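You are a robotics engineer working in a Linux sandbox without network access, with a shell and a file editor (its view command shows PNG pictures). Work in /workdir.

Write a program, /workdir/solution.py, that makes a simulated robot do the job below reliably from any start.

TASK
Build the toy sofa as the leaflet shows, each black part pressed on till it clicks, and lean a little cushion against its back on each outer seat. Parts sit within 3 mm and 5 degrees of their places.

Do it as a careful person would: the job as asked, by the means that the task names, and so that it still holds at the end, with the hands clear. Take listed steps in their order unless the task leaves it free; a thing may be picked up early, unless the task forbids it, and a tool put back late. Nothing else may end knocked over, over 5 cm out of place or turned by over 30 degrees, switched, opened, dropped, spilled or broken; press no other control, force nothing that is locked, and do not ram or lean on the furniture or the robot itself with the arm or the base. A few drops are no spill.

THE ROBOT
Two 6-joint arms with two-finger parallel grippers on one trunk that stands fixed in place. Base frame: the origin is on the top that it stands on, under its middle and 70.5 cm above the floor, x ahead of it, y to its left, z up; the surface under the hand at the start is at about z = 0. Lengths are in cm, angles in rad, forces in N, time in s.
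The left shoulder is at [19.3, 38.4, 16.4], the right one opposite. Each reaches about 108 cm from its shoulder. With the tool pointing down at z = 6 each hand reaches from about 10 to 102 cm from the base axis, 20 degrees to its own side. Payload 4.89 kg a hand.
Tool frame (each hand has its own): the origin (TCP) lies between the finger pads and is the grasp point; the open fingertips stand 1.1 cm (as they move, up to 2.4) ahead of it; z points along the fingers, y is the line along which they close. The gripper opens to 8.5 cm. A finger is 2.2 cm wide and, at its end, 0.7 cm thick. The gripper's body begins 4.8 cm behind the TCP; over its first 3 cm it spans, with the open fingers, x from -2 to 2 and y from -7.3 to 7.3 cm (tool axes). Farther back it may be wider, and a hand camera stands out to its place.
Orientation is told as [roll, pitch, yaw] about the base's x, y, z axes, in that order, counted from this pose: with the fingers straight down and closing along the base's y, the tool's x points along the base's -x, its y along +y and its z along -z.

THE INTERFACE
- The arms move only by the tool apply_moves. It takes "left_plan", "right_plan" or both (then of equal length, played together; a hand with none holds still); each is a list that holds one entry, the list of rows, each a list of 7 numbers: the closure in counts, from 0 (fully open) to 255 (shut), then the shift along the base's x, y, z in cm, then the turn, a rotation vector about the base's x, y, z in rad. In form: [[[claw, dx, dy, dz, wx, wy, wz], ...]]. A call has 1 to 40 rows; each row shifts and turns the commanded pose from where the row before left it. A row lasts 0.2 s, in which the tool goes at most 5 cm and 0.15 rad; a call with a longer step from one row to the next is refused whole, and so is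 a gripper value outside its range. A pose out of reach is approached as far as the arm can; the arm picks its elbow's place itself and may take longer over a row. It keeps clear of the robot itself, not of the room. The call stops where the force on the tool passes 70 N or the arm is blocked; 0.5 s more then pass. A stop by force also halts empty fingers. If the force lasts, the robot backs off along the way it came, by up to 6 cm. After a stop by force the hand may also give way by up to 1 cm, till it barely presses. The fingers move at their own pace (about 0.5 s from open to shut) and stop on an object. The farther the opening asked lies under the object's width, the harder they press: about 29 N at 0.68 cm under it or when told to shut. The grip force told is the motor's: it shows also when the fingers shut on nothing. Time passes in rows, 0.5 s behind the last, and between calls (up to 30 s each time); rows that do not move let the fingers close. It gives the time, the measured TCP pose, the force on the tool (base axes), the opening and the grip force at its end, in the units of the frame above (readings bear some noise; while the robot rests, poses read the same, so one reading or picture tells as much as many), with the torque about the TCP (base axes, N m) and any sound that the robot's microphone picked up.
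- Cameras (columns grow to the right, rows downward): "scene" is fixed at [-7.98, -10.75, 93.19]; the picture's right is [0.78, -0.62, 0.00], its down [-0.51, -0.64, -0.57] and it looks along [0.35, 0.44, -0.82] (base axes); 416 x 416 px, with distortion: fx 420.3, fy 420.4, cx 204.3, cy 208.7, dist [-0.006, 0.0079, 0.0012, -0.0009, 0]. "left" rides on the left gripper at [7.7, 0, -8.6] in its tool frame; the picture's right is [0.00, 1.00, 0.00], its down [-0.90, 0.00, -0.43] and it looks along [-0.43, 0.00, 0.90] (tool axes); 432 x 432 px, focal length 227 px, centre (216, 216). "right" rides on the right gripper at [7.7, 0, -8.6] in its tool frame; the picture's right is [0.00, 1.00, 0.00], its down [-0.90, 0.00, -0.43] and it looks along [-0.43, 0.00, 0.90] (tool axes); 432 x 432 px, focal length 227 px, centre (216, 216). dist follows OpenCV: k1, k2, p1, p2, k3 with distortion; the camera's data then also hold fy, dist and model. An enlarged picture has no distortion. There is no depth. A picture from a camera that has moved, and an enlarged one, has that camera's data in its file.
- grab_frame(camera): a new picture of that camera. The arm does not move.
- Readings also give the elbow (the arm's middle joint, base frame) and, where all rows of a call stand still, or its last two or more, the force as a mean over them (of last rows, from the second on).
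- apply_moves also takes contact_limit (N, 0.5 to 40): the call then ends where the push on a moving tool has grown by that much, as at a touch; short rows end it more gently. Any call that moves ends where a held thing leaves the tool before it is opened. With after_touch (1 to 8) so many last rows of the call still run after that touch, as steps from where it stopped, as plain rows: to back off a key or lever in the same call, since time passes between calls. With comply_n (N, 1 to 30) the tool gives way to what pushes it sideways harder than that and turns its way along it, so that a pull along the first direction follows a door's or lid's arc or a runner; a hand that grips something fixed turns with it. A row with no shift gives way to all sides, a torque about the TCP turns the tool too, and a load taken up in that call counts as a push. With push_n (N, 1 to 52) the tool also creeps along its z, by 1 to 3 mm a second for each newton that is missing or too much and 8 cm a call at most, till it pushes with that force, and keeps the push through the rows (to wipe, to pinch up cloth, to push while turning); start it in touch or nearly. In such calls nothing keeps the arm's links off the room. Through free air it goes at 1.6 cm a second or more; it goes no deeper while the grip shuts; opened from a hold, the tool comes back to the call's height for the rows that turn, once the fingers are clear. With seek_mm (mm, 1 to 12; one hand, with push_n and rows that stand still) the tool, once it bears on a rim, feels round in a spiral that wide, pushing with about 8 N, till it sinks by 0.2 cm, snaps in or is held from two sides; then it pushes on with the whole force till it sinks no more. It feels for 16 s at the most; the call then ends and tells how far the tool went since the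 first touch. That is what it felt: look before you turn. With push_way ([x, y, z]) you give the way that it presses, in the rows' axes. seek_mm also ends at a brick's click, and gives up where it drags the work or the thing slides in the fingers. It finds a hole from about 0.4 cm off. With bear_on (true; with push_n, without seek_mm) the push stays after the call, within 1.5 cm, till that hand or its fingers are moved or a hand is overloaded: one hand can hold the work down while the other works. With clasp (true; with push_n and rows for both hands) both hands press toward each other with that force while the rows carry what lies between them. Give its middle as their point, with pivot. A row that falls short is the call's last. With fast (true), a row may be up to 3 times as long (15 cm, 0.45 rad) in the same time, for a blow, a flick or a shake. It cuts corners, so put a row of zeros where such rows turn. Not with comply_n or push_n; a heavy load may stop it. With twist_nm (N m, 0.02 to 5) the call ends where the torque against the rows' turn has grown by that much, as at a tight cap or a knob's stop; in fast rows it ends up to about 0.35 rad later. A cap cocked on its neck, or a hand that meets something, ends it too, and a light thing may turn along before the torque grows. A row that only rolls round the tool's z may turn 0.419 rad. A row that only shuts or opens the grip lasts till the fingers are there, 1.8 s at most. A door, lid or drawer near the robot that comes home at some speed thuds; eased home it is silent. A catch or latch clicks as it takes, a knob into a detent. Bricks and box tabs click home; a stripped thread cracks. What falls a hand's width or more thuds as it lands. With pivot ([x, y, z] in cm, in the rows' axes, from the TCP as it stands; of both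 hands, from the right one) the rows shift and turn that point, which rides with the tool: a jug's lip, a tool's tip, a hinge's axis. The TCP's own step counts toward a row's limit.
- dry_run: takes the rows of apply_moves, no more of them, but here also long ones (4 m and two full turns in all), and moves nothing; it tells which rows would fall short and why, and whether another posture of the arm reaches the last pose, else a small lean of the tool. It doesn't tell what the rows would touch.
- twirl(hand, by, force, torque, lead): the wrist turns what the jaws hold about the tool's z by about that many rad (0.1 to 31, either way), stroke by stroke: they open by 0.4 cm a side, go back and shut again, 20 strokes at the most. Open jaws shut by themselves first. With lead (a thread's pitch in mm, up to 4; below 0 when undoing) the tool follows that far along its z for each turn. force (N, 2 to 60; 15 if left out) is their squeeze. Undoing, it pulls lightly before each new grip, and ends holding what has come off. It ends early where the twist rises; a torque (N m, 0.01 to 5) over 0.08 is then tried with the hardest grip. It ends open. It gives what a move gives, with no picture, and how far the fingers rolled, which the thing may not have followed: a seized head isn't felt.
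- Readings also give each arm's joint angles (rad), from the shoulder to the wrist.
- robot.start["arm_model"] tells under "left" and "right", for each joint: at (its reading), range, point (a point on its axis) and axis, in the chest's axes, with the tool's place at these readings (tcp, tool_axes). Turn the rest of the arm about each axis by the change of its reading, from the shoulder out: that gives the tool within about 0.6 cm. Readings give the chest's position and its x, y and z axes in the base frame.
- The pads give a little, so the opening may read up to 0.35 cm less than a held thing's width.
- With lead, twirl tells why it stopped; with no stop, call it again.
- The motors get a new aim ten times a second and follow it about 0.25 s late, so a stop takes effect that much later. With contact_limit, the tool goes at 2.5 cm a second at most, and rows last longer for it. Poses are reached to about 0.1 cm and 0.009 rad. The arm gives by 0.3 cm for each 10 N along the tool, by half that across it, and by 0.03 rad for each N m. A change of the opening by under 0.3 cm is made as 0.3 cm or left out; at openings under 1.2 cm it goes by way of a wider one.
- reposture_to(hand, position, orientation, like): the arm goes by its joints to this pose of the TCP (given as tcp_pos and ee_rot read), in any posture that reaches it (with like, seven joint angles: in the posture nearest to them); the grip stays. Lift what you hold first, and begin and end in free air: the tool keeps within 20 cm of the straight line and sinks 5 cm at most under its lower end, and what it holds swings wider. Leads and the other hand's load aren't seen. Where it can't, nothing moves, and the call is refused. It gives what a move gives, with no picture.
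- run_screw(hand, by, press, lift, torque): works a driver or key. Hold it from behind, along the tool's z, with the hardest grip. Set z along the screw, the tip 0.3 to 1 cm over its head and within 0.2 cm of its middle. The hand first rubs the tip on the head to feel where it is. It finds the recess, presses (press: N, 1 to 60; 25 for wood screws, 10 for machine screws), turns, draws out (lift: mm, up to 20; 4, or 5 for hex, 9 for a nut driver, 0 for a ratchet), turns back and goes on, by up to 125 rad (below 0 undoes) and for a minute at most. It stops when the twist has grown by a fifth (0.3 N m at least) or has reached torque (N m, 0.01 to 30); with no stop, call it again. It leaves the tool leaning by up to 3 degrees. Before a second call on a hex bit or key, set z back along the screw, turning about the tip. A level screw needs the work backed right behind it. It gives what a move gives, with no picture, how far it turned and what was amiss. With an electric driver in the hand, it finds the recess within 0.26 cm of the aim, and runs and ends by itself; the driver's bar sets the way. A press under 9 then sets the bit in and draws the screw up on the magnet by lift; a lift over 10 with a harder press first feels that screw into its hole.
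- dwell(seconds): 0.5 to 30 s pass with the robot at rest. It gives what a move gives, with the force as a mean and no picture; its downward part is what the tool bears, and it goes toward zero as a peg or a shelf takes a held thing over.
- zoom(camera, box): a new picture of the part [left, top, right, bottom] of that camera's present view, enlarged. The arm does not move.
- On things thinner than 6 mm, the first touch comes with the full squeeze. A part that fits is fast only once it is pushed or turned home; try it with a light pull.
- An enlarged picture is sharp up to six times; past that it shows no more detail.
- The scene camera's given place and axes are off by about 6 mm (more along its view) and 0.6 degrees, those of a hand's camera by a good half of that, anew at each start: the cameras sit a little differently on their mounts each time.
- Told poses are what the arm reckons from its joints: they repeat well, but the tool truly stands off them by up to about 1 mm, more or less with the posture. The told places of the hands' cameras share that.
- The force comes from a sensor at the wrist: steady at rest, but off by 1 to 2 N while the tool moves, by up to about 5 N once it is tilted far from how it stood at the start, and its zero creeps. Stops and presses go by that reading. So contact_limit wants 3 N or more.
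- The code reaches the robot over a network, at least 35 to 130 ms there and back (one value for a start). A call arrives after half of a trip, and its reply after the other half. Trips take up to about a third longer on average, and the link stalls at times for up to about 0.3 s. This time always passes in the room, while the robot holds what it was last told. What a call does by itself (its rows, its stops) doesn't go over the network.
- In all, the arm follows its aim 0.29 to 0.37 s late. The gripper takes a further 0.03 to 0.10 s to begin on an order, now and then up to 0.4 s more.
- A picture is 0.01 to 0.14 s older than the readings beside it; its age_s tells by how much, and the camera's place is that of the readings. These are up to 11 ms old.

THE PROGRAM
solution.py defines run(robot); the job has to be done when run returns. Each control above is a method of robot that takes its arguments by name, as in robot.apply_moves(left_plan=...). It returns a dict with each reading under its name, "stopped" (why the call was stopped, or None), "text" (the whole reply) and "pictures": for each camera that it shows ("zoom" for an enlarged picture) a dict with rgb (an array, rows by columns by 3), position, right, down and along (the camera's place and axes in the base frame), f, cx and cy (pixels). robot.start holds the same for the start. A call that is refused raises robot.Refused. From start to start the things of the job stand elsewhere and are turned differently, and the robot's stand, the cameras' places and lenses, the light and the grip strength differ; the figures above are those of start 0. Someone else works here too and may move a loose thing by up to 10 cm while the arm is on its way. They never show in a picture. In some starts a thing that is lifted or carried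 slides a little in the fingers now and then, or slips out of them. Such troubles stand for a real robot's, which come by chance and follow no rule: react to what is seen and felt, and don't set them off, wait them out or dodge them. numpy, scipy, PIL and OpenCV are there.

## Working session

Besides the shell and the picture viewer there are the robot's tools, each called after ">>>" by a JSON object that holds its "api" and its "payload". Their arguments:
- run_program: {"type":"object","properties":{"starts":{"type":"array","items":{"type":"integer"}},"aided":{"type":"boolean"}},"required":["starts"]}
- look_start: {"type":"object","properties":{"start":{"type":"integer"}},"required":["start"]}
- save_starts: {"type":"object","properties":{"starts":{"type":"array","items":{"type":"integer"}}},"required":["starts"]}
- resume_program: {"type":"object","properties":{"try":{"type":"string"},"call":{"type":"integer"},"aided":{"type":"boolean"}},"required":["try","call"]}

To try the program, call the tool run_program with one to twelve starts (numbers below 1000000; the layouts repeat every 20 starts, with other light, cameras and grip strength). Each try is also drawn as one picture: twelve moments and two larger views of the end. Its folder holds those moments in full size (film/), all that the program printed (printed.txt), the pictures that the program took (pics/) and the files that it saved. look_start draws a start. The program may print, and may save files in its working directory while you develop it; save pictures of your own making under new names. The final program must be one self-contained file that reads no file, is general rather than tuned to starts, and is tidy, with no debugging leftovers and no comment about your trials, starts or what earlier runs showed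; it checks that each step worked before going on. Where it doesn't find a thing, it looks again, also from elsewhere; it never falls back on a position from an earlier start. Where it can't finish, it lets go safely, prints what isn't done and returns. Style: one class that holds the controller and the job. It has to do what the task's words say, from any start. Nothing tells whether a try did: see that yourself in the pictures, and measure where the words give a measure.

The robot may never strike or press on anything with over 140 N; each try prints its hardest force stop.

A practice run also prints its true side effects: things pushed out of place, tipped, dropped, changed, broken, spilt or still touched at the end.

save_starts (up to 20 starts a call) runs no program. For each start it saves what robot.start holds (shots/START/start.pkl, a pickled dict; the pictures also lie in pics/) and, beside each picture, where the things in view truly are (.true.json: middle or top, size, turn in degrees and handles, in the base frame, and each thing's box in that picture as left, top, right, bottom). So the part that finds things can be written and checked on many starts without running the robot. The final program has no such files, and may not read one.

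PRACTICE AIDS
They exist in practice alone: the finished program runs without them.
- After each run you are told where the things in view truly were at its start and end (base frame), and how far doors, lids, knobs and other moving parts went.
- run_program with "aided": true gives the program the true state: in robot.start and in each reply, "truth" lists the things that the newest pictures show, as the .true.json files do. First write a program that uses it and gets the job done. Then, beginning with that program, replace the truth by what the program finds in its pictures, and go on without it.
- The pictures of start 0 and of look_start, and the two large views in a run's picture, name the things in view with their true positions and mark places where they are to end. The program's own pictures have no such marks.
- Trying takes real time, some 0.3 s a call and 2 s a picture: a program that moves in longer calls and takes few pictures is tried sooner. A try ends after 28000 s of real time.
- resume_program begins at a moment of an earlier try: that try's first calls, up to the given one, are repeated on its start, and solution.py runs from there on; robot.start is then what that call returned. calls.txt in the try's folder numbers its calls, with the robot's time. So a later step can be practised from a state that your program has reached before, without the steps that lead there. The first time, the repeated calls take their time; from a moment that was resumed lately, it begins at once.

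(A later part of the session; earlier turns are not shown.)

```bash
cd /workdir && cat src/e_job.py
```

```text
    # ------------------------------------------------------------ the frame

    def frame_corners(self):
        return np.vstack([carry(place, CORNERS * (half + 0.8)) for place, half in boxes_of(self.frame)])

    def find_frame(self):
        """Looks over the table from high up till the frame shows."""
        views = []
        for hand, x, y in (("left", 30, 35), ("right", 32, 12), ("right", 32, -12), ("right", 44, 8),
                           ("left", 40, 30), ("right", 24, 2), ("right", 44, -16)):
            if self.travel(hand, facing_down((x, y, 38), pitch=0.1)):
                views.append(self.picture(hand))
            if len(views) < 3:
                continue
            frame = make_thing(FRAME, resting(FRAME, 2))
            found = sweep(frame, views, grid((12, -25), (52, 62), 0.6), np.arange(44) * np.pi / 44, probe=0.55)
            log("frame search", [(round(s, 2), p[:2, 3]) for s, p in found[:2]])  #DBG
            if found and found[0][0] > (0.8 if len(views) < 6 else 0.7):
                self.frame = make_thing(FRAME, found[0][1])
                self.left_end = max(self.left_end, self.frame.pose[1, 3] + 38)
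                self.mark_zone()
                return
        raise RuntimeError("the frame was not found")

    def place_frame(self, views, within):
        """Finds the frame anew, in any turn, within some distance of where it was; whether it showed."""
        centre = self.frame.pose[:2, 3]
        others = self.others(self.frame) if not self.held else bodies_of([self.held.part])
        yaws = np.arange(0, 2 * np.pi if self.frame.riders else np.pi, np.pi / 48)
        found = sweep(self.frame, views, grid(centre - within, centre + within, 0.5), yaws, others, probe=0.45)
        results = []
        for (_, place), turn in itertools.product(found[:2], (0, np.pi)):
            trial = Record(kind=FRAME, pose=place @ flat_pose(0, 0, 0, turn), riders=self.frame.riders)
            results.append(fit(trial, views, (1, 1, 0.4, 0.01, 0.01, 0.1), others, reach=0.8))
        log("place frame", [round(s, 2) for s, _ in found[:2]], [round(r.share, 2) for r in results])  #DBG
        best = max(results, key=lambda result: result.share, default=None)
        if best is None or best.share < 0.6:
            return False
        self.frame.pose = flat_pose(*best.pose[:2, 3], FRAME.level, yaw_of(best.pose))
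        return True

    def calibrate(self, hand):
        """Measures how a hand's camera sits on its mount, from pictures of the frame from four sides."""
        self.park(other_hand(hand), self.frame_corners())
        views, first = [], yaw_of(self.tool(hand) @ pose(rotation=FINGERS_DOWN))
        for quarter, distance, end in ((0, 32, 0), (1, 18, 1), (2, 28, 0), (3, 18, -1)):
            yaw = first + quarter * np.pi / 2
            points = carry(self.frame.pose, CORNERS * (4.5, 5.5, 1) + (7.5 * end, 0, 0) if end else CORNERS * (14, 8, 1))
            view = self.look(hand, points, distance, -0.3 * np.array([np.cos(yaw), np.sin(yaw)]), facing_down(UP, yaw))
            if view is None:
                continue
            views.append(view)
            if len(views) == 1 and not self.place_frame(views, 3 if not self.mount[other_hand(hand)].any() else 1.5):
                break
            result = fit(self.frame, views, (1, 1, 0.02, 0.002, 0.002, 0.1), reach=0.9, mount=self.mount[hand])
            self.frame.pose = flat_pose(*result.pose[:2, 3], FRAME.level, yaw_of(result.pose))
            log("calib", hand, result.share, result.pose[:3, 3], np.degrees(yaw_of(result.pose)), self.mount[hand][:3], np.degrees(self.mount[hand][3:]))  #DBG
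        shares = [fit(self.frame, [view], [1e-3] * 6, reach=0.2).share for view in views]
        log("calib shares", shares)  #DBG
        if len(views) < 2 or min(shares) < 0.5:
            self.mount[hand][:] = 0
            raise RuntimeError(f"the {hand} camera's pictures of the frame do not agree")

    def check_frame(self, view):
        """Measures the frame in a picture; None if too little of it shows, else whether it is about where it was."""
        others = self.others(self.frame)
        result = fit(self.frame, [view], (0.4, 0.4, 0.03, 0.003, 0.003, 0.04), others, reach=0.6)
        log("check frame", result.count, round(result.share, 2), (result.pose - self.frame.pose)[:3, 3], np.degrees(apart(result.pose, self.frame.pose)[1]), result.doubt[[0, 1, 5]])  #DBG
        if result.count < 45:
            return None
        if result.share > 0.6:
            self.frame.pose = flat_pose(*result.pose[:2, 3], FRAME.level, yaw_of(result.pose))
        return result.share > 0.6

    def measure_frame(self, hand, like=None):
        """Measures where the frame is now; if it has been moved, looks for it."""
        view = self.look(hand, self.frame_corners(), 27, like=like)
        if view is not None and self.check_frame(view):
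            return
        for slant in ((0, 0), (-0.3, 0.2), (0.2, -0.3)):
            view = self.look(hand, carry(self.frame.pose, CORNERS * (20, 17, 1)), 42, slant)
            if view is not None and self.place_frame([view], 12):
                self.mark_zone()
                view = self.look(hand, self.frame_corners(), 27, like=like)
                if view is not None and self.check_frame(view):
                    return
        raise RuntimeError("the frame does not show where it was")

    # ------------------------------------------------------------ loose parts and trays

    def wanted(self, kind):
        """How many parts of a kind should lie loose."""
        return PARTS[kind.name].count - sum(rider.kind is kind for rider, _ in self.frame.riders)

    def candidates(self, kind):
        return sorted((thing for thing in self.loose if thing.kind is kind), key=rank, reverse=True)

    def floor_under(self, thing):
        """The level of what a loose part lies on, and how unsure that is."""
        for tray in self.trays:
            if (np.abs(carry(inverse(tray.pose), thing.pose[:3, 3])) < tray.kind.half)[:2].all():
                return TRAY_FLOOR, 0.03
        return (0.0, 0.03) if len(self.trays) == 2 else (TRAY_FLOOR, 0.1)

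    def take_stock(self, views, centre, reach):
        """Brings the list of loose parts up to date with what the views show round the centre."""
        spots = grid(centre[:2] - reach, centre[:2] + reach, 0.3)
        spots = spots[shown(views, np.c_[spots, np.full(len(spots), 2.0)])]
        kinds = [entry.kind for entry in PARTS.values() if self.wanted(entry.kind)]
        built = bodies_of([self.frame])
        found = [thing for thing in find_parts(views, spots, kinds, built) if thing.score > 0.45]
        found = sorted(found, key=rank, reverse=True)
        rivals = [[other for other in found[:k] if overlap(thing, other)] for k, thing in enumerate(found)]
        found = [thing for thing, better in zip(found, rivals) if len(better) < 3 and all(
            rank(other) < rank(thing) + 0.2 for other in better)]
        for thing in found:
            settle(thing, views, built, *self.floor_under(thing))
        unseen = [thing for thing in self.loose if (np.abs(thing.pose[:2, 3] - centre[:2]) > reach - 0.5).any()
                  or shown(views, carry(thing.pose, CORNERS * thing.kind.half)).mean() < 0.8]
        self.loose, fixed = [], [make_thing(kind, place) for kind, place in built]
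        for thing in sorted([thing for thing in found if thing.score > 0.58] + unseen, key=rank, reverse=True):
            if not any(overlap(thing, other) for other in self.loose + fixed):
                self.loose.append(thing)
        log("stock", centre[:2], *["%s%d(%.1f,%.1f,%.1f)%.2f" % (t.kind.name[:2], np.abs(t.pose[2, :3]).argmax(), *t.pose[:3, 3], t.score) for t in self.loose])  #DBG

    def find_tray(self, kind, views, contents):
        """Finds a tray round the parts that are likely to lie in it."""
        places = [thing.pose[:2, 3] for part in contents for thing in self.candidates(part)[:self.wanted(part)]]
        if not places:
            return
        centre, tray, others = np.median(places, 0), make_thing(kind, resting(kind, 2)), self.others(None)
        found = sweep(tray, views, grid(centre - 8, centre + 8, 0.3), np.arange(100) * np.pi / 100, others)
        log("tray", [(round(s, 2), p[:2, 3], np.degrees(yaw_of(p))) for s, p in found[:2]])  #DBG
        if found and found[0][0] > 0.25:
            tray.pose = found[0][1]
            if sum(carry(inverse(tray.pose), thing.pose[:3, 3])[0] for thing in self.candidates(CUSHION)[:2]) < 0:
                tray.pose = tray.pose @ flat_pose(0, 0, 0, np.pi)
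            self.trays = [other for other in self.trays if other.kind is not kind] + [tray]

    def survey(self):
        """Looks at the table on both sides of the frame."""
        views = []
        for offset, reach in ((-22, (20, 15)), (29, (22, 21))):
            centre = np.array([31 if offset < 0 else 22, self.frame.pose[1, 3] + offset, 1.0])
            for slant in ((-0.25, 0.15), (0.2, -0.2)):
                view = self.look_with_any(centre + CORNERS * (*reach, 0), 40, slant)
                views += [view] if view is not None else []
            if views:
                self.take_stock(views, centre, np.array(reach) + 4)
        self.find_tray(LONG_TRAY, views, [SEAT])
        self.find_tray(WIDE_TRAY, views, [BACK, ROLL])
        for tray in self.trays:
            self.left_end = max(self.left_end, carry(tray.pose, CORNERS * tray.kind.half)[:, 1].max())
        self.search(np.array([12, self.frame.pose[1, 3] + 20, 0]), [entry.kind for entry in PARTS.values()], views)

    def search(self, near, kinds, views=()):
        """Looks over the table, from a place outward, till no part of these kinds is missing."""
        cells = grid((-7, self.frame.pose[1, 3] - 36), (50, self.left_end + 7), 3)
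        cells = np.c_[cells, np.full(len(cells), 2.0)]
        bases = np.array([shoulder_of(hand) for hand in HANDS] + [UP])[:, :2]
        cells = cells[np.linalg.norm(cells[:, None, :2] - bases, axis=2).min(1) > 9]
        views = list(views)
        for _ in range(14):
            self.mark_zone()
            if views:
                cells = cells[~shown(views, cells[:, None] + ring(0, 4, 6)[0]).all(1)]
            if not len(cells) or all(len(self.candidates(kind)) >= self.wanted(kind) for kind in kinds):
                return
            cell = cells[np.linalg.norm(cells - near, axis=1).argmin()]
            distances = np.linalg.norm(cells - cell, axis=1)
            centre = cells[distances < 10].mean(0)
            cells = cells[distances > 5]
            log("search for", [k.name for k in kinds if len(self.candidates(k)) < self.wanted(k)], centre)  #DBG
            view = self.look_with_any(centre + CORNERS * (15, 15, 0), 36)
            if view is not None:
                views.append(view)
                self.take_stock([view], centre, np.array([17, 17]))

    def find_top(self, part, views):
        """Turns a part's pose so that its z points to its top, looking from the sides if need be."""
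        level = [axis for axis in np.argsort(part.kind.half) if abs(part.pose[2, axis]) < 0.7]
        across = part.pose[:2, 2 if 2 in level else level[0]]
        plain = not part.kind.holes or part.kind is BACK and 2 not in level
        part.pose, proof = right_way_up(part, views, self.others(part))
        for side in (0.6, -0.6):
            if proof < 0.5 and not plain:
                view = self.look_with_any(carry(part.pose, CORNERS * (part.kind.half + 2)), 24, side * across)
                views = views + ([view] if view is not None else [])
                part.pose, proof = right_way_up(part, views, self.others(part))
        log("inspected", part.kind.name, part.pose[:3, 3], "top", part.pose[:3, 2], "x", part.pose[:3, 0], "proof", proof, "score", part.score)  #DBG

    def inspect(self, kind, near=None):
        """A loose part of this kind, measured from close by; the one next to a place if that is given."""
        for slant in ((0, 0), (0, 0), (0.2, 0.1), (-0.2, -0.1), (0, 0.2)):
            if len(self.candidates(kind)) < (1 if near is None else self.wanted(kind)):
                self.search(self.frame.pose[:3, 3] if near is None else near, [kind])
            choices = self.candidates(kind)[:self.wanted(kind)]
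            if not choices:
                break
            guess = choices[0] if near is None else min(choices, key=lambda thing: np.linalg.norm(thing.pose[:3, 3] - near))
            near = guess.pose[:3, 3]
            view = self.look_with_any(carry(guess.pose, CORNERS * (kind.half + 3)), 22 + kind.half.max(), slant)
            self.loose = [thing for thing in self.loose if thing is not guess]
            if view is None:
                continue
            self.take_stock([view], near, np.array([6, 6]))
            for part in self.candidates(kind):
                if np.linalg.norm(part.pose[:3, 3] - near) < 2:
                    self.mark_zone()
                    self.find_top(part, [view])
                    return part
        raise RuntimeError(f"no loose {kind.name} was found")

    # ------------------------------------------------------------ choosing a grasp

    def grasp_table(self, part, places):
        """The cost of having a part at each of the places, in each hand, by each grasp."""
        known, boxes = grasps(part.kind.name), self.obstacles(part)
        table = np.full((len(places), len(HANDS), len(known.tools)), np.inf, np.float32)
        for row, place in zip(table, places):
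            costs = known.costs / 2 + grasp_costs(part.kind, place, boxes)
            free = np.isfinite(costs)
            for cells, hand in zip(row, HANDS):
                angles = all_joints(hand, place @ known.tools[free])
                strain = np.maximum(np.abs(angles[:, [2, 4]] - (1.7, 1.57)) - 0.6, 0).sum(1)
                strain += 0.03 * np.abs(angles - self.joints(hand)).sum(1) + self.curtain_cost(hand, angles)
                cells[free] = np.where(np.isnan(strain), np.inf, costs[free] + strain)
        return table

    def free_places(self, part):
        """Poses in which a part could be set down, upright or lying, where the trays have the most room."""
        boxes = [box for box in self.obstacles(part) if box[0][2, 3] + box[1][2] > TRAY_FLOOR + 0.2]
        spots = np.vstack([carry(tray.pose, np.c_[grid((-8, -3), (9, 4), 1.5), np.zeros(60)]) for tray in self.trays]
                          + [np.zeros((0, 3))]) * (1, 1, 0)
        room = np.minimum(box_distance(spots + 2 * UP, boxes), 7)
        rotations = [np.eye(3)]
        if part.pose[2, 2] < 0.7:
            rotations += [resting(part.kind, part.kind.half[:2].argmin())[:3, :3]]
            rotations += [spin((np.pi, 0, 0)) @ rotations[-1]]
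        filling, places = box_spheres(part.kind.half), []
        for _ in range(3 if len(spots) else 0):
            spot = spots[room.argmax()]
            room = np.minimum(room, 0.7 * np.linalg.norm(spots - spot, axis=1))
            places += [flat_pose(*spot[:2], TRAY_FLOOR + height_of(part.kind, rotation), yaw) @ pose(rotation=rotation)
                       for rotation in rotations for yaw in np.arange(12) * np.pi / 6]
        return [place for place in places if (box_distance(carry(place, filling[:, :3]), boxes) - filling[:, 3]).min() > 1]

    def plans(self, part, targets):
        """Ways to take a part to one of the targets, or to a place where it is taken anew; the best first."""
        known, boxes = grasps(part.kind.name), self.obstacles(part)
        places, stops = [part.pose] + targets, self.free_places(part)
        table = self.grasp_table(part, places)
        table[1:] *= 1.8

        @functools.cache
        def resting_arm(hand, stop):
            tools = self.parking_places(hand, [part.pose[:3, 3], stop])
            return self.body(hand, joints_for(hand, tools[0]) if tools else None)

        @functools.cache
        def has_room(place, side, grasp):
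            tool = places[place] @ known.tools[grasp]
            tools = [tool, backed(tool, 1.5), backed(tool, 3.5), backed(tool, HOVER), shifted(tool, LIFT * UP)]
            other = resting_arm(HANDS[1 - side], tuple(places[place][:3, 3].round()))
            return self.is_clear(HANDS[side], tools, known.widths[grasp] + PLAY, boxes, other=other)

        for _ in range(400):
            legs, cost = cheapest_legs(table, len(targets))
            if stops and cost > 2 * LEG_COST + 3:
                table, places, stops = np.vstack([table, self.grasp_table(part, stops)]), places + stops, []
                continue
            if not legs:
                return
            ends = [(place, side, grasp) for *both, side, grasp in legs for place in both]
            blocked = next((end for end in ends if not has_room(*end)), None)
            place, side, grasp = blocked or ends[1]
            table[place, side, known.families == known.families[grasp]] = np.inf
            if blocked:
                continue
            plan = Record(hand=HANDS[side], target=places[place], grasp=known.tools[grasp], width=known.widths[grasp])
            plan.cost = cost; plan.legs = len(legs)  #DBG
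            take, leave = part.pose @ plan.grasp, plan.target @ plan.grasp
            way = self.route(plan.hand, joints_for(plan.hand, shifted(take, LIFT * UP)), shifted(leave, LIFT * UP),
                             plan.width, boxes, Record(part=part, in_tool=inverse(plan.grasp)),
                             resting_arm(HANDS[1 - side], tuple(plan.target[:3, 3].round())))
            if way is not None:
                plan.onward = [take, shifted(take, LIFT * UP)] + way + [leave]
                yield plan

    # ------------------------------------------------------------ taking and leaving parts

    def take(self, part, targets):
        """Picks a part up for one of the targets or for a place on the way; gives the plan."""
        for plan in itertools.islice(self.plans(part, targets), 25):
            hand = plan.hand
            self.park(other_hand(hand), [part.pose[:3, 3], plan.target[:3, 3]])
            self.opening[hand] = min(plan.width + 3, FULL_OPENING)
            if self.travel(hand, backed(part.pose @ plan.grasp, HOVER), plan.onward):
                break
        else:
            raise RuntimeError(f"no way was found to take the {part.kind.name}")
        log("plan", hand, "cost", plan.cost, "width", plan.width, "grasp", plan.grasp[:3, 3], plan.grasp[:3, 2], "tilts", tilt_of(part.pose @ plan.grasp), tilt_of(plan.target @ plan.grasp), "to", plan.target[:3, 3])  #DBG
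        view = self.picture(hand, carry(part.pose, CORNERS * (part.kind.half + 1.5)))
        result = fit(part, [view], (0.3, 0.3, 0.05, 0.01, 0.01, 0.05), self.others(part), reach=0.5)
        log("hover", result.count, result.share, (result.pose - part.pose)[:3, 3], np.degrees(apart(result.pose, part.pose)[1]))  #DBG
        if result.share < 0.5:
            raise RuntimeError(f"the {part.kind.name} is no longer where it was")
        part.pose = result.pose
        grip = part.pose @ plan.grasp
        self.opening[hand] = min(plan.width + PLAY, FULL_OPENING)
        self.move(hand, backed(grip, 4.0), rest=2)
        stopped = self.follow(hand, line(self.tool(hand), grip, 0.5), rest=1, contact_limit=7)
        if stopped and apart(self.tool(hand), grip)[0] > 0.35:
            raise RuntimeError(f"the fingers touched something before they were round the {part.kind.name}")
        self.set_opening(hand, max(plan.width - 1.0, 0))
        log("gripped", self.width(hand), self.now[hand + "_finger_force"], self.now[hand + "_wrist_force"], (self.tool(hand) - grip)[:3, 3])  #DBG
        if not -0.55 < self.width(hand) - plan.width < 0.3:
            raise RuntimeError(f"the fingers did not close on the {part.kind.name} as planned")
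        self.held = Record(part=part, hand=hand, width=self.width(hand), origin=part.pose,
                           in_tool=inverse(self.tool(hand)) @ part.pose)
        self.loose = [thing for thing in self.loose if thing is not part]
        self.move(hand, shifted(self.tool(hand), LIFT * UP), step=1.0)
        self.check_hold()
        return plan

    def check_hold(self, view=None):
        """Checks that the part is still between the fingers and, given a picture, measures how it sits there."""
        held = self.held
        if self.width(held.hand) < held.width - 0.6:
            raise RuntimeError(f"the {held.part.kind.name} slipped out of the fingers")
        if view is None:
            return
        tool, others = self.tool(held.hand), self.others(held.part)
        trials = [fit(held.part, [view], (loose, 0.08, loose, 0.02, loose / 3, 0.02), others, reach, tool[:3, :3])
                  for loose, reach in ((0.15, 0.35), (0.8, 1.0))]
        result = trials[1] if trials[1].share > trials[0].share + 0.05 else trials[0]
        change = inverse(tool) @ result.pose @ inverse(held.in_tool)  #DBG
        log("in hand", result.count, [round(t.share, 2) for t in trials], (inverse(tool) @ result.pose - held.in_tool)[:3, 3], np.degrees(spin_of(change[:3, :3])), result.doubt, self.width(held.hand))  #DBG
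        if result.share > 0.5:
            held.in_tool = inverse(tool) @ result.pose

    def held_corners(self):
        part = self.held.part
        return carry(self.tool(self.held.hand) @ self.held.in_tool, CORNERS * (part.kind.half + 1))

    def lower(self, target, limit=5.0, beyond=0.3):
        """Lowers the held part to its target till it touches; gives how far above the target it is then."""
        hand, goal = self.held.hand, target @ inverse(self.held.in_tool)
        self.move(hand, shifted(goal, 1.8 * UP), rest=2)
        stopped = self.follow(hand, line(self.tool(hand), shifted(goal, -beyond * UP), 0.2), rest=1, contact_limit=limit)
        self.check_hold()
        log("lowered", (self.tool(hand) - goal)[:3, 3], self.now[hand + "_wrist_force"], stopped)  #DBG
        return self.tool(hand)[2, 3] - goal[2, 3]

    def let_go(self):
        """Opens the fingers a little and draws them back."""
        held = self.held
        held.part.pose = self.tool(held.hand) @ held.in_tool
        self.set_opening(held.hand, held.width + PLAY)
        self.held = None
        self.move(held.hand, backed(self.tool(held.hand), HOVER - 1), step=1.0)

    def carry_over(self, target):
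        hand = self.held.hand
        if not self.travel(hand, shifted(target @ inverse(self.held.in_tool), LIFT * UP)):
            raise RuntimeError(f"no way was found to carry the {self.held.part.kind.name}")
        self.check_hold()

    def set_down(self, target):
        """Sets the held part down in a tray."""
        part, hand = self.held.part, self.held.hand
        self.carry_over(target)
        self.check_hold(self.picture(hand, self.held_corners()))
        self.lower(target, 4.0, 0.6)
        self.let_go()
        part.pose = target
        self.loose.append(part)

    def bring(self, seat):
        """Brings the held part over its seat on the frame, measuring both on the way; gives its target."""
        hand = self.held.hand
        self.measure_frame(hand, like=self.frame.pose @ seat @ inverse(self.held.in_tool))
        for _ in range(3):
            self.carry_over(self.frame.pose @ seat)
            self.check_hold(self.picture(hand, self.held_corners()))
            before = self.frame.pose
            if self.check_frame(self.picture(hand, self.frame_corners())) is False:
                self.measure_frame(hand)
            if apart(self.frame.pose @ seat, before @ seat)[0] < 0.6:
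                return self.frame.pose @ seat
        raise RuntimeError("the frame does not hold still")

    def press(self, hand, part, seat):
        """Presses on a part with the shut fingers till it clicks."""
        target = self.frame.pose @ seat
        top = carry(target, (0, 0, part.kind.half[2]))
        self.opening[hand] = 0.0
        for x in part.kind.press_at:
            spot = top + x * target[:3, 0]
            tools = [facing_down(UP, yaw_of(target) + k * np.pi / 2, pitch) for pitch in (0, 0.2, -0.2) for k in range(4)]
            tools = [pose(spot - tip_reach(0) * tool[:3, 2], tool[:3, :3]) for tool in tools]
            tools.sort(key=lambda tool: apart(tool, self.tool(hand))[1] + 8 * tilt_of(tool))
            if not any(self.is_clear(hand, [shifted(tool, 0.3 * UP)], 0, self.obstacles())
                       and self.travel(hand, shifted(tool, 3.5 * UP), [tool]) for tool in tools):
                continue
            start = self.tool(hand)
            self.follow(hand, line(start, shifted(start, -4.0 * UP), 0.3), contact_limit=5)
            log("press touch", self.tool(hand)[2, 3] - start[2, 3] + 3.5)  #DBG
            for force in (15, 25, 35, 45, 52):
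                if "snap" not in self.heard:
                    self.follow(hand, [], rest=5, push_n=force, push_way=[0, 0, -1])
                    log("press", force, self.tool(hand)[2, 3] - start[2, 3] + 3.5, self.now[hand + "_wrist_force"], self.heard)  #DBG
            self.move(hand, start, step=1.0)
            if "snap" in self.heard:
                return True
        return False

    def push_on(self, seat):
        """Sets the held black part on its pegs and presses it home."""
        part, hand = self.held.part, self.held.hand
        target = self.bring(seat)
        self.heard = ""
        if self.lower(target, 8.0) > 0.6:
            self.follow(hand, [], rest=4, push_n=15, push_way=[0, 0, -1], seek_mm=5)
            log("seek", (self.tool(hand) @ self.held.in_tool - target)[:3, 3], [l[:200] for l in self.now["text"].splitlines() if "since" in l or "first touch" in l])  #DBG
        if "snap" not in self.heard:
            self.follow(hand, [], rest=4, push_n=18, push_way=[0, 0, -1])
            log("pushed", (self.tool(hand) @ self.held.in_tool - target)[:3, 3], self.now[hand + "_wrist_force"])  #DBG
        self.let_go()
        self.frame.riders.append((part, seat))
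        if "snap" not in self.heard and not self.press(hand, part, seat):
            self.frame.riders.pop()
            raise RuntimeError(f"the {part.kind.name} did not click")

    def lean_on(self, seat):
        """Stands the held cushion on a seat, against the back."""
        part = self.held.part
        self.lower(self.bring(seat), 3.0)
        self.let_go()
        self.frame.riders.append((part, seat))

    # ------------------------------------------------------------ the job

    def withdraw(self, hand):
        """Draws an empty hand back from whatever it is close to."""
        if self.tool(hand)[2, 3] < 16:
            self.set_opening(hand, self.width(hand) + PLAY / 2 * (self.now[hand + "_finger_force"] > 5))
            self.follow(hand, line(self.tool(hand), backed(self.tool(hand), 4.0), 1.0), rest=1, contact_limit=20)

    def free_hands(self):
        """After a mishap: puts a held part back, draws the hands back, and gives where the part should be."""
        held, near = self.held, None
        if held:
            try:
                self.check_hold()
                self.move(held.hand, shifted(self.tool(held.hand), 2.5 * UP), step=1.0)
                self.set_down(held.origin)
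            except (RuntimeError, self.robot.Refused):
                tool = self.tool(held.hand)
                if self.width(held.hand) > held.width - 0.6:
                    self.follow(held.hand, line(tool, shifted(tool, -tool[2, 3] * UP), 0.5), contact_limit=4)
                held.part.pose, self.held = self.tool(held.hand) @ held.in_tool, None
            near = held.part.pose[:3, 3] * (1, 1, 0)
        for hand in HANDS:
            self.withdraw(hand)
        return near

    def do_step(self, kind, seats):
        """Takes a part to one of its seats, by way of a tray if it has to be turned; whether that worked."""
        near = None
        for _ in range(9):
            try:
                part = self.inspect(kind, near)
                near = part.pose[:3, 3]
                targets = [self.frame.pose @ seat for seat in seats]
                plan = self.take(part, targets)
                for seat, target in zip(seats, targets):
                    if target is plan.target:
                        (self.lean_on if kind is CUSHION else self.push_on)(seat)
                        return True
                self.set_down(plan.target)
                near = plan.target[:3, 3]
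            except (RuntimeError, self.robot.Refused) as mishap:
                print(f"Mishap: {mishap}.")
                log("MISHAP", str(mishap)[:200])  #DBG
                if _D.strict: raise  #DBG
                place = self.free_hands()
                near = near if place is None else place
        return False

    def build(self):
        for hand in HANDS:
            tool = self.tool(hand)
            self.move(hand, shifted(tool, (-3, 0, max(38 - tool[2, 3], 0))), step=4)
        self.find_frame()
        for hand in HANDS:
            self.calibrate(hand)
        self.survey()
        for name, kind, seats in STEPS:
            checkpoint(self, name)  #DBG
            if not self.do_step(kind, seats):
                break
        for hand in HANDS:
            self.park(hand, self.frame_corners())


def run(robot):
    return debug_run(robot)  #DBG
    SofaBuilder(robot).build()
```

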